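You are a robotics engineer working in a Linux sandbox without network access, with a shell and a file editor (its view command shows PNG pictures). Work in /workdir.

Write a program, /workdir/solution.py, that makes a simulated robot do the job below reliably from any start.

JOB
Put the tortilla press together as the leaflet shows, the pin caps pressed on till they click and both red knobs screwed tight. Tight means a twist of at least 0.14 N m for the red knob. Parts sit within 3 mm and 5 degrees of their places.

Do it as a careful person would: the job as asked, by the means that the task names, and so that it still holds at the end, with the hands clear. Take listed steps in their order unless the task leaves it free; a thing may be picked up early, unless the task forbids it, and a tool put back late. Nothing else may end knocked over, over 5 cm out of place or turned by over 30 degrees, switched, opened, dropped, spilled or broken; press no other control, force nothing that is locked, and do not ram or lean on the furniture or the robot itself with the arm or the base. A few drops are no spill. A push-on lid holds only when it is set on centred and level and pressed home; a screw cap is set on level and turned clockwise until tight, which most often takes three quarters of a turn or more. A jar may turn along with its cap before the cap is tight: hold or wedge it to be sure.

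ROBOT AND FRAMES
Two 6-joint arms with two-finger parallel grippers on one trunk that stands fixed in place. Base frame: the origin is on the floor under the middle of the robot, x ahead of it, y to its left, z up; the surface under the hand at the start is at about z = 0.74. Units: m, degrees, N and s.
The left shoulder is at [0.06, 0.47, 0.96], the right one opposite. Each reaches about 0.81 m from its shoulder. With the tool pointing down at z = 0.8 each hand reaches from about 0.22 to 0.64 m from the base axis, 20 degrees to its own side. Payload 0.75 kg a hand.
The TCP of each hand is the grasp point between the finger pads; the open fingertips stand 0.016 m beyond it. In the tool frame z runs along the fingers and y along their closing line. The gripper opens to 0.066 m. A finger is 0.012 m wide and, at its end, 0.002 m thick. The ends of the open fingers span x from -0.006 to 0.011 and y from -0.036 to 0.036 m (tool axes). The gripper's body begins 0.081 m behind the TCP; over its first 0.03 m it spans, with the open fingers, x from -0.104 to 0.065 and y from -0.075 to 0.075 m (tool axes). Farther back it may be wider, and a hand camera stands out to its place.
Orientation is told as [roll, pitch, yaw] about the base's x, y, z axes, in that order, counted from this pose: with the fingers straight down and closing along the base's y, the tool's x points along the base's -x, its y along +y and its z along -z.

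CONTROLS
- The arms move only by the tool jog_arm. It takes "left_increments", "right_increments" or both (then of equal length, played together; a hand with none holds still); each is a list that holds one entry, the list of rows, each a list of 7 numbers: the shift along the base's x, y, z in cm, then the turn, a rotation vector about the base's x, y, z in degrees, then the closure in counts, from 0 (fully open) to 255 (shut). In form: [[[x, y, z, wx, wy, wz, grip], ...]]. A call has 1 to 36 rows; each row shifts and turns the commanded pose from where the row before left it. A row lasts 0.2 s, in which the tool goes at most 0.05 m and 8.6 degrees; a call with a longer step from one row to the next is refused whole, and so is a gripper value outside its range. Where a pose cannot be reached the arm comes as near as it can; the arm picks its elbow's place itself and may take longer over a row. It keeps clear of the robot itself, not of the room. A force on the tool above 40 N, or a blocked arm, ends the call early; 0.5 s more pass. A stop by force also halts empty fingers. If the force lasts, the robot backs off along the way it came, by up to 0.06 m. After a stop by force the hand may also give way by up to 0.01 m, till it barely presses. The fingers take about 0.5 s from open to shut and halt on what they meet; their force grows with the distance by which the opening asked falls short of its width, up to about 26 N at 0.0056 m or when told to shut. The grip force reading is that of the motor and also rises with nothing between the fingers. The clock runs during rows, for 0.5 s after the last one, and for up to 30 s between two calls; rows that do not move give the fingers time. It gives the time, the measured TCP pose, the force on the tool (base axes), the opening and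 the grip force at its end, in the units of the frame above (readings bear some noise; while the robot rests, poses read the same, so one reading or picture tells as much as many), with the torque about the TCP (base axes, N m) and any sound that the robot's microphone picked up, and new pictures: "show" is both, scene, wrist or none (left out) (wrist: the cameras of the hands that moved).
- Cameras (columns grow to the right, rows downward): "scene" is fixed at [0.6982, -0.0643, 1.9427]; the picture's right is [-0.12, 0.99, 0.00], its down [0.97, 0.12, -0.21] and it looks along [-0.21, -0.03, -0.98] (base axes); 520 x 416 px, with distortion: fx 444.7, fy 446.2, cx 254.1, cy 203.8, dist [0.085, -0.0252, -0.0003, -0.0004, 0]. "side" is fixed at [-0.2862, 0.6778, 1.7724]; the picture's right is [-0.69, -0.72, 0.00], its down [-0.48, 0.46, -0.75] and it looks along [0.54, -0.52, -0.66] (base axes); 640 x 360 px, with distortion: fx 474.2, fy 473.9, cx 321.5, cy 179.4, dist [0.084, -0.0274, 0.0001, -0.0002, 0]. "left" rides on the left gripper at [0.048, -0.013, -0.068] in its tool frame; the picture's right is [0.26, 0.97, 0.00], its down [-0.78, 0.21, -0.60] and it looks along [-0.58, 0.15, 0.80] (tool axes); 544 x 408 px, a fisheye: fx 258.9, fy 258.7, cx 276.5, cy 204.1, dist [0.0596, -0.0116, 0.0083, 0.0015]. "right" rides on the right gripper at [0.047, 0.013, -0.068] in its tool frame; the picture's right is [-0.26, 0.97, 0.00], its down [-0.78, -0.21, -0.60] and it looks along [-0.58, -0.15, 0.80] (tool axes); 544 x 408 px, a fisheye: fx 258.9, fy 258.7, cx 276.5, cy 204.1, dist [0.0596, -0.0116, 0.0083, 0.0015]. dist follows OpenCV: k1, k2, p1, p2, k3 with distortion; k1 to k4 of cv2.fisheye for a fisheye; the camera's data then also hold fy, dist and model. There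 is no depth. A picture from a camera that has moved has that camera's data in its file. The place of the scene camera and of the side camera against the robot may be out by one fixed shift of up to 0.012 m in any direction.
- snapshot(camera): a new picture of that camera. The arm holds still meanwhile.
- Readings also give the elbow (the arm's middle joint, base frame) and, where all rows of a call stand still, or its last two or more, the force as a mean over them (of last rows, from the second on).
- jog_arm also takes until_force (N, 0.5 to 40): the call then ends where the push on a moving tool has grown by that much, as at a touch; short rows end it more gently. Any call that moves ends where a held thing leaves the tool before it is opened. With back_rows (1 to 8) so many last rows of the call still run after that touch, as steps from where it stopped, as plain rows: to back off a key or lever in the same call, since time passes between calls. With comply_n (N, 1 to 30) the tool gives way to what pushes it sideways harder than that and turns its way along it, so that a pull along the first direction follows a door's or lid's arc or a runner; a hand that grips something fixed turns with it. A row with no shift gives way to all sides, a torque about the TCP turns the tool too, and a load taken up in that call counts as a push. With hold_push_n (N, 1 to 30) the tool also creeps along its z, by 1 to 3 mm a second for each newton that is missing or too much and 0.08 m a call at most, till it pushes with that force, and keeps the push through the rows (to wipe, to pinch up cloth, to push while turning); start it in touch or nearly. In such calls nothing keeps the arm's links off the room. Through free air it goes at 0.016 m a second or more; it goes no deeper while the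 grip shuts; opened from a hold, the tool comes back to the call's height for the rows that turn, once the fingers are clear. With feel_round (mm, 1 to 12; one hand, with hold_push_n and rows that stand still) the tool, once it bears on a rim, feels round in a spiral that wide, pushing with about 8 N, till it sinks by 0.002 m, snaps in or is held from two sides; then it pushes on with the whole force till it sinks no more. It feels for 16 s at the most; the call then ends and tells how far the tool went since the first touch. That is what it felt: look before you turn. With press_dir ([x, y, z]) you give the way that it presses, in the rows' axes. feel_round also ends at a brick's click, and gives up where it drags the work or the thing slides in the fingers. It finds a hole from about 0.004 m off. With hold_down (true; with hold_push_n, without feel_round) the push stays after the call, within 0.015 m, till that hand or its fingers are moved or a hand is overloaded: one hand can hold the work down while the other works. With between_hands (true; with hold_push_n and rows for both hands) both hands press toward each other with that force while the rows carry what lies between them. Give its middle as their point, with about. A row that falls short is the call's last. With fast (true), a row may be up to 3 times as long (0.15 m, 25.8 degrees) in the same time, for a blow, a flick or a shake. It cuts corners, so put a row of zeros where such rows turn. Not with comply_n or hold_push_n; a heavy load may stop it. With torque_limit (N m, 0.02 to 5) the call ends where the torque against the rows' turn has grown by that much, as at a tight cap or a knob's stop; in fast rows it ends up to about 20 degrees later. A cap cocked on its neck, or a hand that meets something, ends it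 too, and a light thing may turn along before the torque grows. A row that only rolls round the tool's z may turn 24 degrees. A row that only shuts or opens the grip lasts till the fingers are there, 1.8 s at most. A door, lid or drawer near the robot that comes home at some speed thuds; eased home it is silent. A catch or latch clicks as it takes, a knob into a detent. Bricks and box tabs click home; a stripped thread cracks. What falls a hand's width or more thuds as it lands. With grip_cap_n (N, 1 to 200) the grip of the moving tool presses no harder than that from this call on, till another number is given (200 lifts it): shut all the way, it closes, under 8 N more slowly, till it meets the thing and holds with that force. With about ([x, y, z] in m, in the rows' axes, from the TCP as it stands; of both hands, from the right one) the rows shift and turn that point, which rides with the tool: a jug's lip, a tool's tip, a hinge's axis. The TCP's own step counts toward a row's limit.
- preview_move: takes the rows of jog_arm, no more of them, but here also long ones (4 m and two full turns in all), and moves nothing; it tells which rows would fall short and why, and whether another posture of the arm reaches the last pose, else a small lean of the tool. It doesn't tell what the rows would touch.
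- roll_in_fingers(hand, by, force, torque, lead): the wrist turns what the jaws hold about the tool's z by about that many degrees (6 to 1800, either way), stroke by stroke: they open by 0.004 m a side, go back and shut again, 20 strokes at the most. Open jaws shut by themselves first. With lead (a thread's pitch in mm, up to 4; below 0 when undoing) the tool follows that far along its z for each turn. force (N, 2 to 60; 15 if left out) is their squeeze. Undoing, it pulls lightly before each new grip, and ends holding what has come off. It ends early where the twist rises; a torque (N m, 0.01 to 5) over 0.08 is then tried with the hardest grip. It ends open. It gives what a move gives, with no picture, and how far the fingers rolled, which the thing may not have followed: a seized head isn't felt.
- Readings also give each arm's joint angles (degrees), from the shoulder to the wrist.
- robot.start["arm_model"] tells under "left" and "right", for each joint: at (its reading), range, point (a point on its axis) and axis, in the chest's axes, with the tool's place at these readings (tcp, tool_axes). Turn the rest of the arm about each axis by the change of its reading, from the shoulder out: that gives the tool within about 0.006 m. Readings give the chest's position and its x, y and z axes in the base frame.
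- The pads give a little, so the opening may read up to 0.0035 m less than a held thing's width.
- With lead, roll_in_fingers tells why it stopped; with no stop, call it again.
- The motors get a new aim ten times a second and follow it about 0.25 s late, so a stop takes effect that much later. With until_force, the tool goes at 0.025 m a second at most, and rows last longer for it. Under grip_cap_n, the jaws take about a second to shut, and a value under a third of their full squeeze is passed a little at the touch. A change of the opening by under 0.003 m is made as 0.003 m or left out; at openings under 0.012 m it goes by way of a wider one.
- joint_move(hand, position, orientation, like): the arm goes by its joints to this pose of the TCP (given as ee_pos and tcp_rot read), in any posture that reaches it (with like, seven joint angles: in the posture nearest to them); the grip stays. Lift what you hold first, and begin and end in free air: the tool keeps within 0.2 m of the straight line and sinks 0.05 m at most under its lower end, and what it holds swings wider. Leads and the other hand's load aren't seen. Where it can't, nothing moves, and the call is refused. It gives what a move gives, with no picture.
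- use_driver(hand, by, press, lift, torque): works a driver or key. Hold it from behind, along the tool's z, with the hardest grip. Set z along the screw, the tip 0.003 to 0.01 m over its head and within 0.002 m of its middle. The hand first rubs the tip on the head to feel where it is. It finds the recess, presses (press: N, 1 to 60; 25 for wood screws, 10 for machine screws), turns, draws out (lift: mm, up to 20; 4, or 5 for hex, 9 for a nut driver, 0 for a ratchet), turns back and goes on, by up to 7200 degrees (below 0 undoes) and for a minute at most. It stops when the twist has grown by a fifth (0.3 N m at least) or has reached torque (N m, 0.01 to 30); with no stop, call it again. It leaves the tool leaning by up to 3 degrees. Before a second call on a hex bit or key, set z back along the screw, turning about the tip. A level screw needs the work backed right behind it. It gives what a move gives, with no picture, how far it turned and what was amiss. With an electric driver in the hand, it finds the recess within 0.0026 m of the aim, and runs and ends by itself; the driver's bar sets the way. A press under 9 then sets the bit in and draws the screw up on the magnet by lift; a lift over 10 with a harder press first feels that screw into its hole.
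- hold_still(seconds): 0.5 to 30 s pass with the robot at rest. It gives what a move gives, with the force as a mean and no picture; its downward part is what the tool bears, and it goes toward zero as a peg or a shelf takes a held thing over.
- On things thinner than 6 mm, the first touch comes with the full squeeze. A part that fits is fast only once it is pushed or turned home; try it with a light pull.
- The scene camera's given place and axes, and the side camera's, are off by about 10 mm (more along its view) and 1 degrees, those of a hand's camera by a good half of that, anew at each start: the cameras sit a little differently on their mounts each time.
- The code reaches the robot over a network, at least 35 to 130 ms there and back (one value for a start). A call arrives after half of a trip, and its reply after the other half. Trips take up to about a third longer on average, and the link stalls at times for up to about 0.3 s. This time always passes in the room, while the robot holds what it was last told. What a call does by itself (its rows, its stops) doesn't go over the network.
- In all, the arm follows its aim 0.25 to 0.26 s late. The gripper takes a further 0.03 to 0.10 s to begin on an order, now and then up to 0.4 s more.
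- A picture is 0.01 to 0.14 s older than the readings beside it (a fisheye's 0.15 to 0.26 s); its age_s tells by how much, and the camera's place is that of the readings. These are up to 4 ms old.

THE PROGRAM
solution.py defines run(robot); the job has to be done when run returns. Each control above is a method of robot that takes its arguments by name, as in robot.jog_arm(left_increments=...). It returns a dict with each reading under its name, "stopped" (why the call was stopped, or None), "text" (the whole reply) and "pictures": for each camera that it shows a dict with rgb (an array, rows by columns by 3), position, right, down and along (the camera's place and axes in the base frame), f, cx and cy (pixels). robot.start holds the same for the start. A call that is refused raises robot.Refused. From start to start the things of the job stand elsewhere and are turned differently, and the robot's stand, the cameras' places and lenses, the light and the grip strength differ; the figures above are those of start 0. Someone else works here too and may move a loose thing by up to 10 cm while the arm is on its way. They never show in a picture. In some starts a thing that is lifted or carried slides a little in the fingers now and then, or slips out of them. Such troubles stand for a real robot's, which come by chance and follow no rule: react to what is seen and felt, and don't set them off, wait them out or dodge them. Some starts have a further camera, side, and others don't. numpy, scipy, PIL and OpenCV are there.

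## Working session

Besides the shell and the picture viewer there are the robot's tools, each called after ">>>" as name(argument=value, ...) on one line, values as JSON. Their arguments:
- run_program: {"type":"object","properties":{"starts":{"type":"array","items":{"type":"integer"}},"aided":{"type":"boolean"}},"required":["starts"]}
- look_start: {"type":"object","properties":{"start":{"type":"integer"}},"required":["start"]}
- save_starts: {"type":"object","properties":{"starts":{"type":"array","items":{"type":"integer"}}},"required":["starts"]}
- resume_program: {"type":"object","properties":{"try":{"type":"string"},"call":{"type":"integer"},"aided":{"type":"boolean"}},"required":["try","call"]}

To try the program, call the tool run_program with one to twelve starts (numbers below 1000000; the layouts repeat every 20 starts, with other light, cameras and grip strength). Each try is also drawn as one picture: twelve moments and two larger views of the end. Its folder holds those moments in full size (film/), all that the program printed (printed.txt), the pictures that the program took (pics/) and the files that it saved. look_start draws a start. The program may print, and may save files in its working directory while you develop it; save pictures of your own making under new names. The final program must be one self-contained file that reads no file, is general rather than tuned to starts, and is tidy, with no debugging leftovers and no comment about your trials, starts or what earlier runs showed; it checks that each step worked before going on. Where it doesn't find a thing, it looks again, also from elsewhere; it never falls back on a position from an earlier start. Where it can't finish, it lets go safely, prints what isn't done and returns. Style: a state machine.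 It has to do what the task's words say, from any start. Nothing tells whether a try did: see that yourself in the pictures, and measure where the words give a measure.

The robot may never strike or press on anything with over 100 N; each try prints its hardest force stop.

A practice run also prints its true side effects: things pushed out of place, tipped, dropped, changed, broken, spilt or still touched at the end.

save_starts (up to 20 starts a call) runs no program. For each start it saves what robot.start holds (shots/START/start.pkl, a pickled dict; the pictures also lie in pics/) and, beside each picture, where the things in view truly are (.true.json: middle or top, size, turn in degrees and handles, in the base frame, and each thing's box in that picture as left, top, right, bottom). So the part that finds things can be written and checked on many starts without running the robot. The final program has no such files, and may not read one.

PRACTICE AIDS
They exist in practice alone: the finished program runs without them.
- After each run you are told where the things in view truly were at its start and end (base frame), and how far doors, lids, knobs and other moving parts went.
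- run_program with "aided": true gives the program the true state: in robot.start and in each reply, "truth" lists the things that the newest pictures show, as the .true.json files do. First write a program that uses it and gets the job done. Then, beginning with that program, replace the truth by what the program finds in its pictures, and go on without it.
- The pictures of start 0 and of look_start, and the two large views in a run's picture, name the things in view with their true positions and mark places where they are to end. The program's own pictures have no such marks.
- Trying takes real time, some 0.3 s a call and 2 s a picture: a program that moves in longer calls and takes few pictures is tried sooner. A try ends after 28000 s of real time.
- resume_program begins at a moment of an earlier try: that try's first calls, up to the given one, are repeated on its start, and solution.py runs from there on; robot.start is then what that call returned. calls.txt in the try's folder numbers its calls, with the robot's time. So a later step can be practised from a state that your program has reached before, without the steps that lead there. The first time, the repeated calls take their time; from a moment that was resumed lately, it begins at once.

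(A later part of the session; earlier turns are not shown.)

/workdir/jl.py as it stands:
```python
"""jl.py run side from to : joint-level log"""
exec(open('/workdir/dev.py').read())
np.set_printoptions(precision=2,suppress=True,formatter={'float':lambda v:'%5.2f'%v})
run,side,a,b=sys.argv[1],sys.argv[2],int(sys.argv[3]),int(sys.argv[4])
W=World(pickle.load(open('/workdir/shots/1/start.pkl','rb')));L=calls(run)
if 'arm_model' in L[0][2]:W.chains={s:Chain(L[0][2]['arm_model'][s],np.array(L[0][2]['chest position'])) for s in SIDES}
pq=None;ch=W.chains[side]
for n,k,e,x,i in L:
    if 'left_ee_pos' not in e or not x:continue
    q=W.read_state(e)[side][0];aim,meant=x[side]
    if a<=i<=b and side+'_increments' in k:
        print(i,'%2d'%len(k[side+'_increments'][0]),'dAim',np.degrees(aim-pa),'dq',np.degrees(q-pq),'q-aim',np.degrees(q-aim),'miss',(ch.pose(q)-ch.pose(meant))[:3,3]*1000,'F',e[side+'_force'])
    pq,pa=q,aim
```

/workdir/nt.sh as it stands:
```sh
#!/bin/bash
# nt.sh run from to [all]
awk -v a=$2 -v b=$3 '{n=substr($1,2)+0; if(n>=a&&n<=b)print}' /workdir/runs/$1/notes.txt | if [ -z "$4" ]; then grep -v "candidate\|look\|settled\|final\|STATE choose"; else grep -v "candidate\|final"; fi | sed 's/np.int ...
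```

>>> run_program(starts=[0,1,2,3,4,5,6,7,8,9])

```text
start 0: the program ran to its end; ended at 1248 s after 737 calls; force stops 3, the hardest at 40 N; side effects: none; picture: runs/023_start0/film.png
truly, at the start (base frame, m): press base middle [0.546, -0.049, 0.756], turned -67.0 degrees; short upright middle [0.366, 0.066, 0.781], turned -24.0 degrees; tall upright middle [0.503, 0.187, 0.795], turned 39.0 degrees; short upright middle [0.493, -0.304, 0.781], turned 132.0 degrees; tall upright middle [0.428, 0.173, 0.795], turned 144.0 degrees; pressing plate middle [0.685, -0.444, 0.763], turned -151.0 degrees; press lever middle [0.683, 0.312, 0.759], turned -115.0 degrees; hinge pin middle [0.516, 0.331, 0.761], turned -67.0 degrees; hinge pin middle [0.538, 0.28, 0.761], turned -67.0 degrees; red knob middle [0.467, -0.5, 0.758], turned 153.0 degrees; red knob middle [0.303, 0.233, 0.758], turned 66.0 degrees; pin cap middle [0.455, -0.38, 0.751], turned -124.0 degrees; pin cap middle [0.413, -0.471, 0.751], turned -64.0 degrees; pin rest middle [0.529, 0.307, 0.751], turned -67.0 degrees
truly, at the end (base frame, m): press base middle [0.371, 0.006, 0.756], turned 2.0 degrees; short upright middle [0.26, 0.027, 0.781], turned -178.0 degrees; tall upright middle [0.483, -0.015, 0.795], turned 3.0 degrees; short upright middle [0.262, -0.024, 0.781], turned -177.0 degrees; tall upright middle [0.481, 0.037, 0.795], turned 3.0 degrees; pressing plate middle [0.352, 0.006, 0.795], turned -177.0 degrees; press lever middle [0.358, 0.005, 0.837], turned -177.0 degrees; hinge pin middle [0.482, 0.022, 0.832], turned -177.0 degrees; hinge pin middle [0.261, 0.003, 0.804], turned -177.0 degrees; red knob middle [0.467, -0.5, 0.758], turned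 153.0 degrees; red knob middle [0.303, 0.233, 0.758], turned 66.0 degrees; pin cap middle [0.264, -0.044, 0.804], turned -177.0 degrees; pin cap middle [0.481, -0.04, 0.783], turned 3.0 degrees; pin rest middle [0.529, 0.307, 0.751], turned -67.0 degrees
Setback: stopped in row 7 (right hand): the arm was blocked; the commanded pose is now the measured one.
Setback: stopped in row 5 (right hand): the force on the tool passed its limit at 40 N (the readings are from after the stop); the commanded pose is now the measured one.
Setback: stopped in row 20 (right hand): the force on the tool passed its limit at 40 N (the readings are from after the stop); the commanded pose is now the measured one.
Setback: stopped in row 19 (right hand): the force on the tool passed its limit at 40 N (the readings are from after the stop); the commanded pose is now the measured one.
Setback: no clear way for the left hand.
Setback: the lever's cap doesn't go over its pin.
Setback: the cap isn't where it was.
Setback: the cap isn't where it was.
Setback: the cap isn't where it was.
Setback: the cap isn't where it was.
Setback: the cap isn't where it was.
Setback: the cap isn't where it was.
Setback: the cap isn't where it was.
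Setback: the cap isn't where it was.
Not done: lever's cap, plate's knob, lever's knob.

start 1: the program ran to its end; ended at 1230 s after 771 calls; force stops 1, the hardest at 40 N; side effects: none; picture: runs/023_start1/film.png
truly, at the start (base frame, m): press base middle [0.409, -0.05, 0.756], turned 161.0 degrees; short upright middle [0.337, -0.466, 0.781], turned -8.0 degrees; tall upright middle [0.74, 0.231, 0.795], turned -20.0 degrees; short upright middle [0.612, -0.059, 0.781], turned -88.0 degrees; tall upright middle [0.685, 0.313, 0.795], turned -166.0 degrees; pressing plate middle [0.648, -0.443, 0.763], turned -98.0 degrees; press lever middle [0.619, 0.235, 0.759], turned -90.0 degrees; hinge pin middle [0.432, 0.328, 0.761], turned -68.0 degrees; hinge pin middle [0.453, 0.276, 0.761], turned -68.0 degrees; red knob middle [0.437, -0.257, 0.758], turned 159.0 degrees; red knob middle [0.559, 0.139, 0.758], turned -27.0 degrees; pin cap middle [0.3, -0.387, 0.751], turned -100.0 degrees; pin cap middle [0.473, -0.473, 0.751], turned -88.0 degrees; pin rest middle [0.444, 0.303, 0.751], turned -68.0 degrees
truly, at the end (base frame, m): press base middle [0.379, -0.019, 0.756], turned -172.0 degrees; short upright middle [0.273, -0.061, 0.781], turned 8.0 degrees; tall upright middle [0.492, -0.029, 0.795], turned 8.0 degrees; short upright middle [0.266, -0.009, 0.781], turned -172.0 degrees; tall upright middle [0.485, 0.023, 0.795], turned -172.0 degrees; pressing plate middle [0.359, -0.022, 0.795], turned -171.0 degrees; press lever middle [0.619, 0.235, 0.759], turned -90.0 degrees; hinge pin middle [0.431, 0.327, 0.761], turned -68.0 degrees; hinge pin middle [0.269, -0.031, 0.804], turned 8.0 degrees; red knob middle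 [0.437, -0.257, 0.758], turned 159.0 degrees; red knob middle [0.559, 0.139, 0.758], turned -27.0 degrees; pin cap middle [0.28, -0.098, 0.781], turned -159.0 degrees; pin cap middle [0.308, -0.262, 0.749], turned 66.0 degrees; pin rest middle [0.444, 0.303, 0.751], turned -68.0 degrees
Setback: stopped in row 5 (right hand): the force on the tool passed its limit at 40 N (the readings are from after the stop); the commanded pose is now the measured one.
Setback: the plate's cap doesn't go over its pin.
Setback: the plate's cap won't click on.
Setback: the plate's cap doesn't go over its pin.
Setback: the cap isn't where it was.
Setback: the cap isn't where it was.
Setback: the cap isn't where it was.
Setback: the plate's cap doesn't go over its pin.
Setback: the cap isn't where it was.
Not done: plate's cap, lever, lever's pin, lever's cap, plate's knob, lever's knob.

start 2: the program ran to its end; ended at 160 s after 74 calls; force stops 0; side effects: none; picture: runs/023_start2/film.png
truly, at the start (base frame, m): press base middle [0.502, -0.117, 0.756], turned -95.0 degrees; short upright middle [0.633, -0.289, 0.781], turned -81.0 degrees; tall upright middle [0.284, 0.178, 0.795], turned 66.0 degrees; short upright middle [0.39, -0.371, 0.781], turned 65.0 degrees; tall upright middle [0.559, 0.063, 0.795], turned -110.0 degrees; pressing plate middle [0.642, -0.476, 0.763], turned -53.0 degrees; press lever middle [0.539, 0.175, 0.759], turned -8.0 degrees; hinge pin middle [0.388, 0.328, 0.761], turned -90.0 degrees; hinge pin middle [0.388, 0.272, 0.761], turned -90.0 degrees; red knob middle [0.346, -0.209, 0.758], turned -20.0 degrees; red knob middle [0.332, -0.132, 0.758], turned 174.0 degrees; pin cap middle [0.284, -0.359, 0.751],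 turned -105.0 degrees; pin cap middle [0.467, -0.344, 0.751], turned -73.0 degrees; pin rest middle [0.39, 0.3, 0.751], turned -90.0 degrees
truly, at the end (base frame, m): press base middle [0.502, -0.117, 0.756], turned -95.0 degrees; short upright middle [0.633, -0.289, 0.781], turned -81.0 degrees; tall upright middle [0.284, 0.178, 0.795], turned 66.0 degrees; short upright middle [0.39, -0.371, 0.781], turned 65.0 degrees; tall upright middle [0.559, 0.063, 0.795], turned -110.0 degrees; pressing plate middle [0.642, -0.476, 0.763], turned -53.0 degrees; press lever middle [0.539, 0.175, 0.759], turned -8.0 degrees; hinge pin middle [0.388, 0.328, 0.761], turned -90.0 degrees; hinge pin middle [0.388, 0.272, 0.761], turned -90.0 degrees; red knob middle [0.344, 0.16, 0.758], turned 108.0 degrees; red knob middle [0.294, -0.096, 0.758], turned 172.0 degrees; pin cap middle [0.284, -0.359, 0.751], turned -105.0 degrees; pin cap middle [0.467, -0.344, 0.751], turned -73.0 degrees; pin rest middle [0.39, 0.3, 0.751], turned -90.0 degrees
Setback: the knob isn't where it was.
Setback: the knob isn't where it was.
Setback: no hand can get the knob.
Setback: no hand can get the knob.
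Setback: no hand can get the knob.
Setback: no hand can get the knob.
Setback: no hand can get the knob.
Setback: no hand can get the knob.
Not done: short upright, short upright, tall upright, tall upright, plate, plate's pin, plate's cap, lever, lever's pin, lever's cap, plate's knob, lever's knob.

start 3: the program ran to its end; ended at 2219 s after 1333 calls; force stops 0; side effects: none; picture: runs/023_start3/film.png
truly, at the start (base frame, m): press base middle [0.49, -0.1, 0.756], turned -90.0 degrees; short upright middle [0.488, -0.541, 0.781], turned -46.0 degrees; tall upright middle [0.43, 0.126, 0.795], turned 103.0 degrees; short upright middle [0.312, -0.196, 0.781], turned -100.0 degrees; tall upright middle [0.32, -0.035, 0.795], turned -180.0 degrees; pressing plate middle [0.535, -0.358, 0.763], turned 89.0 degrees; press lever middle [0.626, 0.138, 0.759], turned -91.0 degrees; hinge pin middle [0.492, 0.284, 0.761], turned -104.0 degrees; hinge pin middle [0.479, 0.229, 0.761], turned -104.0 degrees; red knob middle [0.342, -0.454, 0.758], turned 56.0 degrees; red knob middle [0.375, 0.125, 0.758], turned 40.0 degrees; pin cap middle [0.407, -0.439, 0.751], turned -124.0 degrees; pin cap middle [0.288, -0.42, 0.751], turned -90.0 degrees; pin rest middle [0.488, 0.256, 0.751], turned -104.0 degrees
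truly, at the end (base frame, m): press base middle [0.374, 0.005, 0.756], turned 179.0 degrees; short upright middle [0.264, -0.019, 0.781], turned -1.0 degrees; tall upright middle [0.483, -0.023, 0.795], turned -1.0 degrees; short upright middle [0.264, 0.034, 0.781], turned 179.0 degrees; tall upright middle [0.484, 0.03, 0.795], turned 179.0 degrees; pressing plate middle [0.355, 0.007, 0.795], turned 179.0 degrees; press lever middle [0.357, 0.004, 0.839], turned 179.0 degrees; hinge pin middle [0.483, 0.004, 0.832], turned 179.0 degrees; hinge pin middle [0.265, 0.009, 0.804], turned 179.0 degrees; red knob middle [0.238, 0.007, 0.868], turned -143.0 degrees; red knob middle [0.431, 0.063, 0.808], turned -151.0 degrees; pin cap middle [0.264, -0.038, 0.804], turned 179.0 degrees; pin cap middle [0.482, -0.043, 0.832], turned 179.0 degrees; pin rest middle [0.488, 0.258, 0.751], turned -105.0 degrees
Setback: the left hand can't reach along its way.
Setback: the cap lies the other way round.
Setback: the knob isn't where it was.
Setback: the knob isn't where it was.
Setback: the knob isn't where it was.
Setback: the knob isn't where it was.
Setback: the knob isn't where it was.
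Setback: the knob isn't where it was.
Setback: the knob isn't where it was.
Not done: plate's knob, lever's knob.

start 4: the program ran to its end; ended at 881 s after 539 calls; force stops 0; side effects: none; picture: runs/023_start4/film.png
truly, at the start (base frame, m): press base middle [0.549, -0.09, 0.756], turned -91.0 degrees; short upright middle [0.345, -0.269, 0.781], turned -36.0 degrees; tall upright middle [0.572, 0.091, 0.795], turned 179.0 degrees; short upright middle [0.299, -0.366, 0.781], turned 88.0 degrees; tall upright middle [0.638, 0.123, 0.795], turned -88.0 degrees; pressing plate middle [0.648, -0.454, 0.763], turned -142.0 degrees; press lever middle [0.657, 0.303, 0.759], turned -90.0 degrees; hinge pin middle [0.512, 0.33, 0.761], turned -116.0 degrees; hinge pin middle [0.488, 0.28, 0.761], turned -116.0 degrees; red knob middle [0.384, 0.001, 0.758], turned 31.0 degrees; red knob middle [0.496, 0.108, 0.758], turned -133.0 degrees; pin cap middle [0.405, -0.429, 0.751], turned -59.0 degrees; pin cap middle [0.449, -0.504, 0.751], turned -103.0 degrees; pin rest middle [0.502, 0.304, 0.751], turned -116.0 degrees
truly, at the end (base frame, m): press base middle [0.36, 0.003, 0.756], turned -176.0 degrees; short upright middle [0.248, 0.021, 0.781], turned 4.0 degrees; tall upright middle [0.468, 0.037, 0.795], turned -176.0 degrees; short upright middle [0.252, -0.031, 0.781], turned -176.0 degrees; tall upright middle [0.471, -0.016, 0.795], turned -176.0 degrees; pressing plate middle [0.341, 0.0, 0.795], turned -177.0 degrees; press lever middle [0.597, 0.365, 0.759], turned -76.0 degrees; hinge pin middle [0.25, -0.003, 0.804], turned -176.0 degrees; hinge pin middle [0.488, 0.28, 0.761], turned -116.0 degrees; red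 knob middle [0.403, 0.201, 0.758], turned 100.0 degrees; red knob middle [0.281, 0.205, 0.758], turned 96.0 degrees; pin cap middle [0.253, -0.05, 0.804], turned -176.0 degrees; pin cap middle [0.449, -0.504, 0.751], turned -103.0 degrees; pin rest middle [0.502, 0.304, 0.751], turned -116.0 degrees
Setback: stopped in row 1 (left hand): the held thing left the tool; the commanded pose is now the measured one.
Setback: no hand can get the lever.
Setback: no hand can get the lever.
Setback: no hand can get the lever.
Setback: no hand can get the lever.
Setback: no hand can get the lever.
Setback: no hand can get the lever.
Not done: lever, lever's pin, lever's cap, plate's knob, lever's knob.

start 5: the program ran to its end; ended at 1940 s after 1165 calls; force stops 0; side effects: none; picture: runs/023_start5/film.png
truly, at the start (base frame, m): press base middle [0.432, -0.082, 0.756], turned 161.0 degrees; short upright middle [0.281, -0.358, 0.781], turned -51.0 degrees; tall upright middle [0.761, 0.278, 0.795], turned 13.0 degrees; short upright middle [0.372, -0.301, 0.781], turned -34.0 degrees; tall upright middle [0.62, -0.103, 0.795], turned -159.0 degrees; pressing plate middle [0.55, -0.356, 0.763], turned -98.0 degrees; press lever middle [0.625, 0.245, 0.759], turned -99.0 degrees; hinge pin middle [0.459, 0.313, 0.761], turned -109.0 degrees; hinge pin middle [0.441, 0.26, 0.761], turned -109.0 degrees; red knob middle [0.49, -0.524, 0.758], turned -41.0 degrees; red knob middle [0.639, -0.01, 0.758], turned 63.0 degrees; pin cap middle [0.288, -0.299, 0.751], turned -108.0 degrees; pin cap middle [0.3, -0.411, 0.751], turned -73.0 degrees; pin rest middle [0.453, 0.286, 0.751], turned -109.0 degrees
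truly, at the end (base frame, m): press base middle [0.369, -0.008, 0.756], turned -177.0 degrees; short upright middle [0.258, 0.013, 0.781], turned 3.0 degrees; tall upright middle [0.477, 0.023, 0.795], turned 3.0 degrees; short upright middle [0.261, -0.04, 0.781], turned 3.0 degrees; tall upright middle [0.479, -0.029, 0.795], turned -177.0 degrees; pressing plate middle [0.35, -0.009, 0.795], turned -178.0 degrees; press lever middle [0.351, -0.009, 0.837], turned -178.0 degrees; hinge pin middle [0.477, -0.002, 0.832], turned -178.0 degrees; hinge pin middle [0.26, -0.012, 0.804], turned -178.0 degrees; red knob middle [0.423, 0.052, 0.808], turned -141.0 degrees; red knob middle [0.231, -0.013, 0.864], turned 48.0 degrees; pin cap middle [0.479, -0.049, 0.832], turned -177.0 degrees; pin cap middle [0.262, -0.059, 0.804], turned -178.0 degrees; pin rest middle [0.452, 0.286, 0.751], turned -110.0 degrees
Setback: the plate's knob doesn't go over its stud.
Setback: can't make out the knob.
The press is put together.

start 6: the program ran to its end; ended at 567 s after 345 calls; force stops 0; side effects: none; picture: runs/023_start6/film.png
truly, at the start (base frame, m): press base middle [0.397, -0.068, 0.756], turned -3.0 degrees; short upright middle [0.505, -0.543, 0.781], turned 127.0 degrees; tall upright middle [0.593, 0.009, 0.795], turned 19.0 degrees; short upright middle [0.573, -0.1, 0.781], turned -122.0 degrees; tall upright middle [0.638, -0.055, 0.795], turned 76.0 degrees; pressing plate middle [0.566, -0.331, 0.763], turned -172.0 degrees; press lever middle [0.653, 0.361, 0.759], turned 92.0 degrees; hinge pin middle [0.461, 0.344, 0.761], turned -73.0 degrees; hinge pin middle [0.477, 0.291, 0.761], turned -73.0 degrees; red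 knob middle [0.417, -0.328, 0.758], turned -176.0 degrees; red knob middle [0.399, 0.112, 0.758], turned -9.0 degrees; pin cap middle [0.326, -0.358, 0.751], turned -122.0 degrees; pin cap middle [0.369, -0.335, 0.751], turned -119.0 degrees; pin rest middle [0.471, 0.318, 0.751], turned -73.0 degrees
truly, at the end (base frame, m): press base middle [0.37, -0.022, 0.756], turned -4.0 degrees; short upright middle [0.263, 0.012, 0.781], turned 176.0 degrees; tall upright middle [0.482, -0.004, 0.795], turned -5.0 degrees; short upright middle [0.259, -0.039, 0.781], turned -4.0 degrees; tall upright middle [0.642, -0.057, 0.795], turned 78.0 degrees; pressing plate middle [0.566, -0.331, 0.763], turned -172.0 degrees; press lever middle [0.653, 0.361, 0.759], turned 92.0 degrees; hinge pin middle [0.461, 0.344, 0.761], turned -73.0 degrees; hinge pin middle [0.477, 0.291, 0.761], turned -73.0 degrees; red knob middle [0.417, -0.328, 0.758], turned -176.0 degrees; red knob middle [0.399, 0.112, 0.758], turned -9.0 degrees; pin cap middle [0.326, -0.358, 0.751], turned -122.0 degrees; pin cap middle [0.369, -0.335, 0.751], turned -119.0 degrees; pin rest middle [0.471, 0.318, 0.751], turned -73.0 degrees
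Setback: the tall wasn't gripped squarely.
Setback: the tall wasn't gripped squarely.
Setback: the tall wasn't gripped squarely.
Setback: the tall wasn't gripped squarely.
Setback: the tall wasn't gripped squarely.
Setback: the tall wasn't gripped squarely.
Setback: the tall wasn't gripped squarely.
Setback: the tall wasn't gripped squarely.
Setback: the tall wasn't gripped squarely.
Not done: tall upright, plate, plate's pin, plate's cap, lever, lever's pin, lever's cap, plate's knob, lever's knob.

start 7: the program ran to its end; ended at 431 s after 292 calls; force stops 0; side effects: none; picture: runs/023_start7/film.png
truly, at the start (base frame, m): press base middle [0.529, -0.113, 0.756], turned -98.0 degrees; short upright middle [0.464, -0.417, 0.781], turned -49.0 degrees; tall upright middle [0.344, 0.034, 0.795], turned 174.0 degrees; short upright middle [0.362, -0.193, 0.781], turned 44.0 degrees; tall upright middle [0.487, 0.191, 0.795], turned 140.0 degrees; pressing plate middle [0.611, -0.421, 0.763], turned 97.0 degrees; press lever middle [0.69, 0.288, 0.759], turned -171.0 degrees; hinge pin middle [0.445, 0.335, 0.761], turned -75.0 degrees; hinge pin middle [0.46, 0.281, 0.761], turned -75.0 degrees; red knob middle [0.348, -0.276, 0.758], turned -93.0 degrees; red knob middle [0.444, 0.12, 0.758], turned 4.0 degrees; pin cap middle [0.294, -0.353, 0.751], turned -62.0 degrees; pin cap middle [0.302, -0.471, 0.751], turned -60.0 degrees; pin rest middle [0.455, 0.309, 0.751], turned -75.0 degrees
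truly, at the end (base frame, m): press base middle [0.368, -0.01, 0.756], turned -179.0 degrees; short upright middle [0.258, -0.039, 0.781], turned 2.0 degrees; tall upright middle [0.477, 0.018, 0.795], turned -179.0 degrees; short upright middle [0.257, 0.013, 0.781], turned 1.0 degrees; tall upright middle [0.423, 0.233, 0.755], turned -10.0 degrees; pressing plate middle [0.611, -0.421, 0.763], turned 97.0 degrees; press lever middle [0.69, 0.288, 0.759], turned -171.0 degrees; hinge pin middle [0.446, 0.336, 0.761], turned -75.0 degrees; hinge pin middle [0.429, 0.25, 0.751], turned -127.0 degrees; red knob middle [0.348, -0.276, 0.758], turned -93.0 degrees; red knob middle [0.444, 0.12, 0.758], turned 4.0 degrees; pin cap middle [0.294, -0.353, 0.751], turned -62.0 degrees; pin cap middle [0.302, -0.471, 0.751], turned -60.0 degrees; pin rest middle [0.455, 0.309, 0.751], turned -75.0 degrees
Setback: no hand can get the tall.
Setback: no hand can get the tall.
Setback: no hand can get the tall.
Setback: no hand can get the tall.
Setback: no hand can get the tall.
Setback: no hand can get the tall.
Setback: no hand can get the tall.
Setback: no hand can get the tall.
Setback: no hand can get the tall.
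Not done: tall upright, plate, plate's pin, plate's cap, lever, lever's pin, lever's cap, plate's knob, lever's knob.

start 8: the program ran to its end; ended at 492 s after 338 calls; force stops 0; side effects: none; picture: runs/023_start8/film.png
truly, at the start (base frame, m): press base middle [0.494, -0.098, 0.756], turned -75.0 degrees; short upright middle [0.287, -0.103, 0.781], turned -160.0 degrees; tall upright middle [0.471, 0.089, 0.795], turned -153.0 degrees; short upright middle [0.323, -0.309, 0.781], turned -140.0 degrees; tall upright middle [0.547, 0.208, 0.795], turned -118.0 degrees; pressing plate middle [0.64, -0.458, 0.763], turned 33.0 degrees; press lever middle [0.658, 0.233, 0.759], turned 91.0 degrees; hinge pin middle [0.481, 0.352, 0.761], turned -115.0 degrees; hinge pin middle [0.457, 0.301, 0.761], turned -115.0 degrees; red knob middle [0.451, -0.328, 0.758], turned 39.0 degrees; red knob middle [0.337, 0.264, 0.758], turned -112.0 degrees; pin cap middle [0.411, -0.398, 0.751], turned -95.0 degrees; pin cap middle [0.371, -0.487, 0.751], turned -95.0 degrees; pin rest middle [0.471, 0.326, 0.751], turned -115.0 degrees
truly, at the end (base frame, m): press base middle [0.376, 0.014, 0.756], turned 179.0 degrees; short upright middle [0.267, 0.042, 0.781], turned 179.0 degrees; tall upright middle [0.486, 0.038, 0.795], turned -1.0 degrees; short upright middle [0.266, -0.01, 0.781], turned -1.0 degrees; tall upright middle [0.465, 0.203, 0.75], turned 54.0 degrees; pressing plate middle [0.64, -0.458, 0.763], turned 33.0 degrees; press lever middle [0.658, 0.233, 0.759], turned 91.0 degrees; hinge pin middle [0.481, 0.352, 0.761], turned -115.0 degrees; hinge pin middle [0.457, 0.302, 0.761], turned -115.0 degrees; red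 knob middle [0.451, -0.328, 0.758], turned 39.0 degrees; red knob middle [0.337, 0.264, 0.758], turned -112.0 degrees; pin cap middle [0.411, -0.398, 0.751], turned -95.0 degrees; pin cap middle [0.371, -0.487, 0.751], turned -95.0 degrees; pin rest middle [0.471, 0.326, 0.751], turned -115.0 degrees
Setback: no hand can get the tall.
Setback: no hand can get the tall.
Setback: no hand can get the tall.
Setback: no hand can get the tall.
Setback: no hand can get the tall.
Setback: no hand can get the tall.
Setback: no hand can get the tall.
Setback: no hand can get the tall.
Setback: no hand can get the tall.
Not done: tall upright, plate, plate's pin, plate's cap, lever, lever's pin, lever's cap, plate's knob, lever's knob.

start 9: the program ran to its end; ended at 1010 s after 647 calls; force stops 0; side effects: none; picture: runs/023_start9/film.png
truly, at the start (base frame, m): press base middle [0.486, -0.05, 0.756], turned -91.0 degrees; short upright middle [0.317, -0.332, 0.781], turned 143.0 degrees; tall upright middle [0.409, 0.128, 0.795], turned -83.0 degrees; short upright middle [0.322, -0.16, 0.781], turned 137.0 degrees; tall upright middle [0.354, -0.033, 0.795], turned 138.0 degrees; pressing plate middle [0.644, -0.453, 0.763], turned 20.0 degrees; press lever middle [0.649, 0.255, 0.759], turned -98.0 degrees; hinge pin middle [0.358, 0.296, 0.761], turned -70.0 degrees; hinge pin middle [0.377, 0.243, 0.761], turned -70.0 degrees; red knob middle [0.434, -0.246, 0.758], turned 57.0 degrees; red knob middle [0.515, 0.135, 0.758], turned -111.0 degrees; pin cap middle [0.459, -0.384, 0.751], turned -57.0 degrees; pin cap middle [0.34, -0.492, 0.751], turned -61.0 degrees; pin rest middle [0.37, 0.27, 0.751], turned -70.0 degrees
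truly, at the end (base frame, m): press base middle [0.369, 0.007, 0.756], turned -174.0 degrees; short upright middle [0.257, 0.022, 0.781], turned 6.0 degrees; tall upright middle [0.475, 0.045, 0.795], turned -174.0 degrees; short upright middle [0.262, -0.03, 0.781], turned -173.0 degrees; tall upright middle [0.482, -0.007, 0.795], turned -174.0 degrees; pressing plate middle [0.349, 0.011, 0.795], turned -171.0 degrees; press lever middle [0.353, 0.008, 0.837], turned -174.0 degrees; hinge pin middle [0.358, 0.297, 0.761], turned -71.0 degrees; hinge pin middle [0.26, -0.002, 0.804], turned -173.0 degrees; red knob middle [0.434, -0.246, 0.758], turned 57.0 degrees; red knob middle [0.537, 0.303, 0.758], turned -175.0 degrees; pin cap middle [0.459, -0.384, 0.751], turned -57.0 degrees; pin cap middle [0.266, -0.049, 0.804], turned -173.0 degrees; pin rest middle [0.37, 0.271, 0.751], turned -71.0 degrees
Setback: the base isn't where it was.
Setback: stopped in row 7 (right hand): the arm was blocked; the commanded pose is now the measured one.
Setback: the lever isn't where it was.
Setback: the left hand can't reach along its way.
Setback: the left hand can't reach along its way.
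Setback: the left hand can't reach along its way.
Setback: the left hand can't reach along its way.
Setback: the left hand can't reach along its way.
Setback: the left hand can't reach along its way.
Setback: the left hand can't reach along its way.
Setback: the left hand can't reach along its way.
Setback: the left hand can't reach along its way.
Setback: the left hand can't reach along its way.
Setback: the left hand can't reach along its way.
Setback: the left hand can't reach along its way.
Setback: the left hand can't reach along its way.
Setback: the left hand can't reach along its way.
Setback: the left hand can't reach along its way.
Setback: the left hand can't reach along its way.
Setback: the left hand can't reach along its way.
Setback: the left hand can't reach along its way.
Setback: no clear way for the left hand.
Not done: lever, lever's pin, lever's cap, plate's knob, lever's knob.
```

```bash
cd /workdir; grep -n "knob\|stroke\|tight\|TROUBLE\|examined" runs/023_start5/notes.txt | grep -v "look\|candidate\|final" | sed 's/np.int64//g;s/array//g;s/  */ /g;s/\[ /[/g' | cut -d: -f2- | cut -c1-170
```

```text
[223 330] examined short upright at [0.2 0.4 0.7] rot [-0.1 -0.1 -0.2] lead [0.2 0.4 0.7]
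[223 330] examined short upright at [0.3 -0.4 0.6] rot [0. -0. 0.1] lead [0.3 -0.4 0.6]
[374 569] examined tall upright at [0.6 0.8 0.7] rot [-0.3 -0.5 -0.4] lead [0.5 0.9 0.7]
[374 569] examined tall upright at [-0. 0. 0.4] rot [-0.1 -0.1 0.3] lead [-0.1 0.1 0.4]
[553 864] carry knob cost 11.0 direct 1000.2 ((1), (5)) [([0.298, 0.158])]
[553 864] carry knob cost 28.0 direct 1001.0 ((1), (1)) [([0.309, 0.196])]
[559 878] gripped knob 32.2 force 33.2
[563 892] align knob 0 15.5 [2.088 -1.489 -13.985 2.028 -0.816 0.066] []
[565 893] align knob 1 2.4 [-1.646 1.011 0.246 -0.087 0.348 0.255] []
[572 906] carry knob cost 0.7 direct 0.7 ((0), (0)) []
[572 906] carry knob cost 37.1 direct 1000.7 ((1), (1)) [([0.278, -0.194]), ([0.527, 0.445])]
[581 923] gripped knob 32.2 force 33.1
[585 936] align knob 0 15.2 [-0.702 -1.724 -14.095 -1.101 0.222 0.726] []
[587 938] align knob 1 2.5 [0.262 -0.413 2.115 -0.107 -0.009 -0.474] []
[588 939] align knob 0 10.1 [0.466 -0.506 -9.719 -0.001 0.202 -0.441] []
[590 941] align knob 1 0.7 [0.25 -0.549 0.023 -0.092 0.089 0.031] []
[591 942] align knob 0 7.0 [0.362 -0.619 -6.808 -0.08 0.12 0.062] []
[594 945] align knob 1 1.0 [-0.072 0.714 0.151 0.173 0.136 0.197] []
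[603 953] knob at [2.1 -0.1 9.2] rot [-0.1 -0. 0.1] lead [2.1 -0.1 9.2]
[603 953] TROUBLE <run_path>.Trouble: the plate's knob doesn't go over its stud ['run', 'fit', 'fit_knob']
[607 967] align knob 0 19.0 [1.709 -1.683 -18.508 0.128 -0.232 -0.44 ] []
[609 969] align knob 1 2.5 [1.773 0.898 0.796 -0.101 -0.312 0.024] []
[616 979] carry knob cost 1.0 direct 1.0 ((0), (0)) []
[616 979] carry knob cost 28.2 direct 1001.4 ((1), (1)) [([0.32 , 0.186])]
[624 991] gripped knob 32.2 force 32.7
[628 1003] align knob 0 13.3 [-1.584 0.704 -11.79 0.903 1.472 0.054] []
[630 1005] align knob 1 2.6 [-0.581 1.782 0.179 0.416 0.198 0.473] []
[631 1006] align knob 0 12.5 [-0.829 2.003 -11.67 0.644 0.262 0.499] []
[637 1012] align knob 1 2.6 [-0.431 0.9 -1.953 0.374 0.179 0.045] []
[643 1016] align knob 0 8.1 [0.287 0.415 -7.777 0.361 0.125 0.035] []
[646 1019] align knob 1 1.0 [0.61 -0.017 0.202 0.409 -0.023 -0.007] []
[652 1024] knob at [1.4 -0. 7.8] rot [0.3 -0. -0.1] lead [1.4 -0. 7.8]
[652 1024] stroke -155 155
[667 1049] stroke done 310.0 [0.05 0.02 0.03 0.07 0.05 0.01] [0.2 0.2 40.8]
[684 1080] stroke done 620.0 [0.01 0.05 0.05 0.07 0.03 0.04] [-1. 0.7 42.1]
[701 1111] stroke done 930.0 [0.05 0.05 0.02 0.03 0.04 0.05] [-2.1 1.8 41.4]
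[718 1141] stroke done 1240.0 [0.03 0.03 0.03 0.01 0.03 0.05] [-0.3 1.3 40.2]
[735 1172] stroke done 1550.0 [0.01 0.03 0.05 0.05 0.05 0. ] [-0.1 1.2 37. ]
[759 1206] stroke done 1860.0 [0.05 0.05 0.02 0.05 0.06 0.02] [-0.3 2.3 36.9]
[796 1249] stroke done 2170.0 [0.02 0.02 0.05 0.02 0.1 0.1 ] [0.7 1.3 35.8]
[810 1271] tighten [0.13 0.19 0.2 0.21 0.28] idle 0.05
[810 1271] tight after 2181.0
[816 1278] left knob True at [0.2 0.3 2.3] rot [-0.1 0.1 -0. ] lead [0.2 0.3 2.3] at [-0.8 -1.1 1.9] rot [0.1 -0.2 -0. ] lead [-0.9 -1.2 2.2]
[819 1288] carry knob cost 23.4 direct 1000.0 ((1), (1)) [([0.434, -0.342])]
[823 1298] shifted knob right 0.59 1.0 -> 0.84 1.0 [-0.337 0.156 -2.844 0.572 3.174 0.015]
[829 1304] gripped knob 31.9 force 33.0
[833 1315] align knob 0 18.6 [3.296 1.543 -17.442 -0.165 -0.972 0.226] ['knob']
[835 1317] align knob 1 1.3 [0.181 0.031 0.961 -0.329 -0.072 -0.019] ['knob']
[835 1317] TROUBLE <run_path>.Trouble: can't make out the knob ['run', 'take', 'put_down', 'align']
[837 1324] align knob 0 16.8 [0.085 -1.002 -16.47 -0.101 -0.001 -0.41 ] ['knob']
[839 1326] align knob 1 7.6 [-1.036 -0.436 -1.104 -4.844 -3.459 0.032] []
[848 1340] carry knob cost 1.5 direct 1.5 ((1), (0)) []
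[850 1348] shifted knob right 0.86 4.6 -> 0.88 1.7 [5.316 -1.155 -1.858 0.105 1.055 -1.424]
[855 1355] gripped knob 31.9 force 32.6
[859 1371] align knob 0 16.6 [1.712 0.798 -13.862 -3.108 -1.692 0.138] []
[861 1373] align knob 1 1.1 [-0.393 -0.452 0.532 0.003 0.276 -0.101] []
[862 1374] align knob 0 11.9 [-0.373 -0.708 -11.631 0.006 0.234 -0.118] []
[868 1379] align knob 1 0.9 [-0.072 0.059 -0.662 0.002 0.228 0.235] []
[869 1380] align knob 0 7.7 [-0.123 0.164 -7.45 0.07 0.175 0.248] []
[872 1383] align knob 1 0.7 [-0.047 -0.251 0.515 0.069 0.072 -0.078] []
[876 1386] knob at [0.4 0. 5.2] rot [0. -0.1 0.1] lead [0.4 0. 5.2]
[876 1386] stroke -155 155
[891 1415] stroke done 310.0 [0.05 0.07 0. 0.05 0.01 0.03] [1.7 1.7 37.2]
[908 1444] stroke done 620.0 [0.06 0.04 0.02 0.03 0.06 0.04] [0.7 2.9 37.6]
[925 1474] stroke done 930.0 [0.09 0.04 0.08 0.05 0.03 0.02] [0.8 1.1 37.8]
[940 1501] stroke done 1240.0 [0.02 0.06 0.03 0.06 0.02 0.02] [1. 1.5 37.9]
[956 1530] stroke done 1550.0 [0.05 0.06 0.02 0.03 0.04 0. ] [0.7 0.8 36.3]
[977 1561] stroke done 1860.0 [0.03 -0.01 0.08 0.06 0.03 0.07] [1. 2.1 35. ]
[1015 1606] tighten [0.06 0.14 0.2 0.22 0.26] idle 0.04
[1015 1606] tight after 2146.0
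[1021 1613] left knob True at [0.1 -0.2 -1. ] rot [0.1 0.1 0. ] lead [0.1 -0.2 -1. ] at [1.1 1.1 1.5] rot [0.1 0. 0.1] lead [1.1 0.9 1.5]
[1028 1636] examined plate at [-1. -1. 2.1] rot [0.1 0. -0.2] lead [-1. -1.6 2. ]
[1028 1636] examined short upright at [0.4 -0.3 1.3] rot [0.3 -0.2 -0.4] lead [0.3 -0.4 1.3]
[1028 1636] examined short upright at [-0.1 -0.3 0.9] rot [-0.3 0.1 -0.3] lead [-0.1 -0.2 0.9]
[1028 1636] examined plate's pin at [-0.2 -1.6 0.4] rot [-1.5 0. 0.3] lead [-0.7 -1.7 -1.9]
[1028 1636] examined plate's cap at [0.1 -2.4 -0. ] rot [0.4 -0.1 0.2] lead [0.1 -2.4 -0.1]
[1028 1636] examined plate's knob at [0.6 -0. 0. ] rot [0.2 0.1 -0. ] lead [0.6 -0. 0. ]
[1034 1657] examined lever at [2.1 1.6 1.4] rot [-0.1 -0. 0.1] lead [2.1 1.4 1.4]
[1034 1657] examined tall upright at [-0.1 0.6 0.7] rot [-0. 0.5 0.5] lead [0.1 0.6 0.7]
[1034 1657] examined tall upright at [0.4 -0.2 0.7] rot [-0.1 0.3 0.5] lead [0.5 -0.2 0.7]
[1034 1657] examined lever's pin at [0.8 -1. -0.6] rot [-0.8 0. 1.2] lead [-1.2 -1. -2. ]
[1034 1657] examined lever's cap at [0.8 -2.2 0.2] rot [0. -5.7 -0.5] lead [0.7 -2.2 0.2]
[1034 1657] examined lever's knob at [0.1 -0.2 -1.1] rot [0.1 0.1 0. ] lead [0.1 -0.2 -1.1]
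[1046 1679] gripped knob 32.2 force 33.0
[1047 1686] stroke -75 35
[1056 1697] tighten [0.19 0.44] idle 0.05
[1056 1697] tight after 11.0
[1062 1703] left knob True at [0.2 0.4 -0.4] rot [-0.2 0.1 -0. ] lead [0.2 0.4 -0.4] at [-1.7 -0.6 1.9] rot [0.1 -0.1 -0.4] lead [-1.7 -1.5 2. ]
[1073 1728] gripped knob 31.9 force 32.8
[1074 1734] stroke -155 155
[1082 1746] tighten [0.21 0.44] idle 0.05
[1082 1746] tight after 11.0
[1088 1753] left knob True at [-0. 0.1 -0.9] rot [-0. 0. 0.] lead [-0. 0.1 -0.9] at [1. 0.6 1.6] rot [-0.1 -0. -0.5] lead [1. 1.7 1.6]
[1095 1776] examined plate at [-1.8 -0.5 2. ] rot [0.2 0.1 -0.5] lead [-1.7 -1.5 1.8]
[1095 1776] examined short upright at [0.6 -0.5 1.4] rot [0.1 -1. -0.2] lead [0.3 -0.5 1.4]
[1095 1776] examined short upright at [-0.4 -0.4 1. ] rot [-0.3 0. -0.2] lead [-0.4 -0.4 1. ]
[1095 1776] examined plate's pin at [-1.3 -1.5 0.7] rot [-2.2 0. 0. ] lead [-1.4 -1.5 -2.8]
[1095 1776] examined plate's cap at [-0.7 -1. -0. ] rot [0.2 5.1 -0.4] lead [-0.8 -1. -0. ]
[1095 1776] examined plate's knob at [0.6 0.2 0.5] rot [-0.2 0.2 0. ] lead [0.6 0.2 0.5]
[1101 1797] examined lever at [1.7 0.2 1.6] rot [-0.2 -0. -0.5] lead [1.7 1.3 1.5]
[1101 1797] examined tall upright at [-0.1 0.5 0.7] rot [-0. 0.3 0.4] lead [-0. 0.5 0.7]
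[1101 1797] examined tall upright at [0.9 -0.1 0.8] rot [-0.1 0. 0.6] lead [0.9 -0. 0.8]
[1101 1797] examined lever's pin at [0.6 -0.5 -0.5] rot [-1.1 0. 0.9] lead [-0.9 -0.5 -2.3]
[1101 1797] examined lever's cap at [1.3 -1.9 0.5] rot [0.4 21.9 -0.5] lead [1.2 -1.9 0.5]
[1101 1797] examined lever's knob at [0.1 -0.1 -1. ] rot [-0. 0.1 0. ] lead [0.1 -0.1 -1. ]
[1112 1818] gripped knob 32.2 force 32.6
[1113 1825] stroke -80 40
[1120 1835] tighten [0.24 0.29] idle 0.05
[1120 1835] tight after 11.0
[1126 1842] left knob True at [0.1 0.2 -0.5] rot [-0.3 -0.1 -0. ] lead [0.1 0.2 -0.5] at [-1.6 -0.3 1.7] rot [0.3 -0.1 -0.7] lead [-1.6 -1.7 2. ]
[1135 1864] gripped knob 32.2 force 32.6
[1136 1869] stroke -155 155
[1144 1879] tighten [0.18 0.35] idle 0.05
[1144 1879] tight after 11.0
[1150 1886] left knob True at [-0. 0.1 -0.7] rot [0.1 0.1 0. ] lead [-0. 0.1 -0.7] at [1.4 -0.6 1.7] rot [-0.2 0. -0.5] lead [1.4 0.7 1.7]
[1157 1908] examined plate at [-1.7 0. 2. ] rot [0.2 0.1 -0.7] lead [-1.6 -1.4 1.9]
[1157 1908] examined short upright at [0.6 -0.3 1.4] rot [0.6 -0.9 -0.7] lead [0.4 -0.4 1.4]
[1157 1908] examined short upright at [-0.2 -0.3 1. ] rot [-0.8 0.1 -0.3] lead [-0.2 -0.1 1. ]
[1157 1908] examined plate's pin at [-1. -2. 0.9] rot [-2. 0. -0.2] lead [-0.7 -2. -2.4]
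[1157 1908] examined plate's cap at [-0.5 -1.8 -0. ] rot [0.3 5.3 -0.4] lead [-0.6 -1.8 -0.1]
[1157 1908] examined plate's knob at [0.4 0.4 0.7] rot [-0.4 -0.1 0. ] lead [0.4 0.4 0.7]
[1163 1930] examined lever at [2.4 -0.5 1.4] rot [-0.1 0.1 -0.7] lead [2.4 1.1 1.6]
[1163 1930] examined tall upright at [-0.1 0.3 0.7] rot [-0.1 0.8 0.2] lead [0.1 0.3 0.7]
[1163 1930] examined tall upright at [-0.2 -0.2 0.8] rot [-0. 0.9 0.2] lead [0.1 -0.2 0.8]
[1163 1930] examined lever's pin at [1.1 -0.9 -0.4] rot [-1.2 0. 1.5] lead [-1.3 -1. -2.4]
[1163 1930] examined lever's cap at [1.7 -2.5 0.5] rot [0.5 19.2 -0.1] lead [1.6 -2.5 0.4]
[1163 1930] examined lever's knob at [-0.3 0. -0.7] rot [0. 0.2 -0. ] lead [-0.3 0. -0.7]
```

```bash
cd /workdir && cat > tr.sh <<'EOF'
#!/bin/bash
# tr.sh run : states and troubles
grep -h "TROUBLE\|STOPPED\|^\[[0-9 ]*\] left \|drag [0-9]\|gripped\|eased\|tight after\|missing\|Traceback" /workdir/runs/$1/notes.txt | sed 's/np.int64//g;s/array//g;s/  */ /g;s/\[ /[/g;s/<run_path>.Trouble: //;s/rot \[[^]]*\] lead \[[^]]*\]//g;s/force [0-9.]*//;s/; the commanded.*one//' | grep -v STOPPED | cut -c1-${W:-140}
EOF
chmod +x tr.sh; ./tr.sh 023_start0 | head -60; ls start0/pics; cat start0/pics/000_scene.json | head -c 600
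```

```text
[18 44] drag 13.4 base left [0.118 0. 0.026] [0.457 -0.032] ['short']
[26 59] gripped short 28.8 
[40 96] drag 10.3 base left [0.118 0. 0.026] [0.451 -0.024] []
[46 108] gripped base 38.9 
[53 122] drag 14.6 base left [0.118 0. 0.026] [0.375 0. ] []
[63 141] gripped base 38.9 
[70 159] drag 10.1 base right [-0.118 0. 0.026] [0.375 0. ] []
[78 174] gripped base 38.9 
[91 200] gripped short 28.8 
[123 238] left short at [0.2 -0. 0.3] 
[132 255] gripped short 19.6 
[162 294] left short at [30. 0.4 0.4] 
[172 314] gripped short 29.1 
[192 335] left short at [0.2 0.3 0.5] 
[203 355] gripped tall 28.8 
[253 416] left tall at [0.1 0.1 0.5] 
[264 434] gripped tall 29.1 
[297 470] left tall at [0.4 -0.2 -0. ] 
[314 516] gripped plate 29.7 
[316 519] TROUBLE stopped in row 7 (right hand): the arm was blocked ['run', 'take', 'bring', 'travel', 'follow', 'play']
[317 521] TROUBLE stopped in row 5 (right hand): the on the tool passed its limit at 40 N (the readings are from after the stop) ['run', 're
[318 526] TROUBLE stopped in row 20 (right hand): the on the tool passed its limit at 40 N (the readings are from after the stop) ['run', 'r
[319 530] TROUBLE stopped in row 19 (right hand): the on the tool passed its limit at 40 N (the readings are from after the stop) ['run', 'r
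[340 564] gripped plate 29.7 
[344 582] TROUBLE no clear way for the left hand ['run', 'fit', 'fit_bar', 'post_watcher', 'watch', 'travel']
[363 617] gripped plate 30.0 
[391 660] left plate at [0.5 -1.5 0.3] 
[392 661] left plate at [0.6 -1.3 0.6] 
[402 684] gripped pin 20.7 
[450 750] left pin at [0.7 -2. 0.1] 
[459 770] gripped cap 21.3 
[467 787] gripped pin 20.7 
[496 818] eased at [-0. -1.3 -0.2]  at [-0. -0.9 0.6]  [368.382 3.449]
[500 824] left cap at [0.2 -1.2 -0. ] 
[504 830] left pin at [0. -0.9 0.1] 
[514 860] drag 23.3 lever left [0.1 0. 0.017] [0.61 0.503] []
[523 874] gripped lever 33.0 
[539 906] gripped lever 29.7 
[571 952] left lever at [-1.9 -1.1 0.3] 
[572 953] left lever at [-1.1 -1.2 0.8] 
[584 975] gripped pin 20.7 
[634 1042] left pin at [-0.7 -1.7 -0.2] 
[646 1068] gripped cap 21.3 
[654 1087] gripped pin 20.7 
[672 1105] TROUBLE the lever's cap doesn't go over its pin ['run', 'fit', 'fit_cap']
[676 1111] left pin at [-0.5 -8.7 0.1] 
[681 1118] TROUBLE the cap isn't where it was ['run', 'recover', 'free_hand', 'leave', 'sight']
[687 1136] TROUBLE the cap isn't where it was ['run', 'regrip', 'grab', 'reach_for', 'sight']
[692 1148] TROUBLE the cap isn't where it was ['run', 'regrip', 'grab', 'reach_for', 'sight']
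[697 1159] TROUBLE the cap isn't where it was ['run', 'regrip', 'grab', 'reach_for', 'sight']
[702 1170] TROUBLE the cap isn't where it was ['run', 'regrip', 'grab', 'reach_for', 'sight']
[725 1219] TROUBLE the cap isn't where it was ['run', 'regrip', 'grab', 'reach_for', 'sight']
[730 1232] TROUBLE the cap isn't where it was ['run', 'regrip', 'grab', 'reach_for', 'sight']
[735 1244] TROUBLE the cap isn't where it was ['run', 'regrip', 'grab', 'reach_for', 'sight']
000_left.json
000_left.png
000_right.json
000_right.png
000_scene.json
000_scene.png
000_side.json
000_side.png
{"position": [0.6982, -0.0643, 1.9427], "right": [-0.124, 0.9923, 0.0], "down": [0.9692, 0.1211, -0.2146], "along": [-0.213, -0.0266, -0.9767], "f": 444.7, "cx": 254.1, "cy": 203.8, "fy": 446.2, "dist": [0.085, -0.0252, -0.0003, -0.0004, 0], "model": "radial", "age_s": 0.074}
```

```bash
cd /workdir && W=170 ./nt.sh 023_start0 305 345 all | cut -c1-170; python3 jl.py 023_start0 right 313 320 | cut -c1-200; export OMP_NUM_THREADS=1; ls runs/023_start0/film | head -20
```

```text
[306 500] look scene 
[306 500] == STATE plan
[306 500] carry plate cost 2.5 direct 2.5 ((1), (6)) []
[306 500] == STATE take
[308 509] look right plate:0.95/177/3.0 knob:0.99/24/1.4 cap:0.94/16/0.8
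[310 511] look right plate:0.89/187/2.4
[310 511] settled right 0 1.4
[313 514] settled right 1 2.2
[314 516] gripped plate 29.7 force 26.2
[316 519] STOPPED stopped in row 7 (right hand): the arm was blocked; the commanded pose is now the measured one
[316 519] TEXT ['stopped in row 7 (right hand): the arm was blocked; the commanded pose is now the measured one']
[316 519] TROUBLE <run_path>.Trouble: stopped in row 7 (right hand): the arm was blocked; the commanded pose is now the measured one ['run', 'take', 'bring', 'travel', 'f
[316 519] == STATE recover
[317 521] STOPPED stopped in row 5 (right hand): the force on the tool passed its limit at 40 N (the readings are from after the stop); the commanded pose is now the meas
[317 521] TEXT ['stopped in row 5 (right hand): the force on the tool passed its limit at 40 N (the readings are from after the stop); the commanded pose is now the measu
[317 521] TROUBLE <run_path>.Trouble: stopped in row 5 (right hand): the force on the tool passed its limit at 40 N (the readings are from after the stop); the commanded 
[317 521] == STATE recover
[318 526] STOPPED stopped in row 20 (right hand): the force on the tool passed its limit at 40 N (the readings are from after the stop); the commanded pose is now the mea
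[318 526] TEXT ['stopped in row 20 (right hand): the force on the tool passed its limit at 40 N (the readings are from after the stop); the commanded pose is now the meas
[318 526] TROUBLE <run_path>.Trouble: stopped in row 20 (right hand): the force on the tool passed its limit at 40 N (the readings are from after the stop); the commanded
[318 526] == STATE recover
[319 530] STOPPED stopped in row 19 (right hand): the force on the tool passed its limit at 40 N (the readings are from after the stop); the commanded pose is now the mea
[319 530] TEXT ['stopped in row 19 (right hand): the force on the tool passed its limit at 40 N (the readings are from after the stop); the commanded pose is now the meas
[319 530] TROUBLE <run_path>.Trouble: stopped in row 19 (right hand): the force on the tool passed its limit at 40 N (the readings are from after the stop); the commanded
[319 530] == STATE recover
[321 534] look right plate:0.81/200/3.9
[321 534] align plate 0 27.1 [-3.586 0.72 -20.467 -6.208 1.132 0.777] []
[323 536] settled right 1 1.6
[324 537] look right plate:0.81/200/0.3
[324 537] align plate 1 1.3 [-0.06 1.034 -0.643 0.082 0.066 0.014] []
[329 544] look right plate:0.92/195/2.9 knob:1.00/24/0.5 cap:1.00/24/0.4 cap:0.76/20/1.1
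[329 544] == STATE take_stock
[333 551] look scene 
[333 551] == STATE plan
[333 551] carry plate cost 0.6 direct 0.6 ((1), (5)) []
[333 551] == STATE take
[335 557] look right plate:0.96/182/2.6 knob:1.00/26/0.6 cap:1.00/24/0.4 cap:0.87/25/0.5
[337 560] look right plate:0.87/189/1.7 knob:1.00/20/0.4 cap:0.86/26/0.6 cap:0.81/17/0.8
[337 560] settled right 0 1.2
[339 562] settled right 1 1.0
[340 564] gripped plate 29.7 force 26.0
[344 582] == STATE fit
[344 582] watch left 15.2
[344 582] TROUBLE <run_path>.Trouble: no clear way for the left hand ['run', 'fit', 'fit_bar', 'post_watcher', 'watch', 'travel']
[344 582] == STATE recover
313  1 dAim [ 0.01 -1.60 -0.02  0.33 -0.24 -0.40] dq [ 0.00  0.11 -0.44  0.12 -0.16 -0.49] q-aim [-0.14  2.10  0.36 -0.14  0.08 -0.02] miss [ 1.81 -0.03  0.76] F [8.0, -0.4, -2.4]
314  3 dAim [ 0.00  0.00  0.00  0.00  0.00  0.00] dq [ 0.04 -0.05  0.09  0.17 -0.08 -0.04] q-aim [-0.11  2.06  0.45  0.03 -0.00 -0.06] miss [-0.05  0.81  0.15] F [8.7, 0.1, -1.0]
315  4 dAim [-0.00 -2.83 -0.77 -0.64  3.31  0.99] dq [ 0.00 -0.38 -0.58 -0.70  3.71  0.75] q-aim [-0.10  4.50  0.64 -0.03  0.40 -0.31] miss [-8.27 -0.04 -26.50] F [7.7, -0.6, -10.6]
316 36 dAim [65.39 -16.72 15.05 -32.17 10.21 -255.39] dq [-0.02 -0.30 -7.41 -1.32 12.10  3.04] q-aim [-65.51 20.92 -21.83 30.82  2.29 258.13] miss [324.99 -451.98 -70.76] F [-3.6, 0.2, -3.2]
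317  8 dAim [-67.72  6.86  5.13 40.71 -13.36 225.39] dq [-1.08 -0.98  9.22  4.03 -5.93 -12.65] q-aim [ 1.13 13.07 -17.74 -5.87  9.72 20.08] miss [30.29 -0.94 -23.96] F [-9.7, 1.0, 1.1]
318 36 dAim [12.61  3.13 -2.79 -43.94 10.13 -204.19] dq [ 1.45 -0.16 -1.39 -5.02  6.11 -26.43] q-aim [-10.03  9.78 -16.34 33.05  5.71 197.84] miss [35.78  5.38 -18.21] F [1.2, 0.3, -3.4]
319 36 dAim [-4.03 -6.12 12.01 10.52 -22.35 -59.27] dq [ 0.15 -0.21 -1.54 -1.60  4.37 -21.66] q-aim [-5.84 15.69 -29.89 20.94 32.43 235.44] miss [13.84 -0.72 -11.91] F [1.2, -0.3, -3.2]
320 11 dAim [10.23  1.13 -5.47 35.64 15.13 248.67] dq [16.17 -12.56 23.79 13.38 -16.82 14.59] q-aim [ 0.10  2.01 -0.63 -1.32  0.48  1.37] miss [ 2.86  0.39  2.59] F [9.1, 2.5, -7.3]
00_0s.png
01_87s.png
02_159s.png
03_285s.png
04_475s.png
05_606s.png
06_708s.png
07_894s.png
08_1129s.png
09_1175s.png
10_1224s.png
11_1248s.png
```

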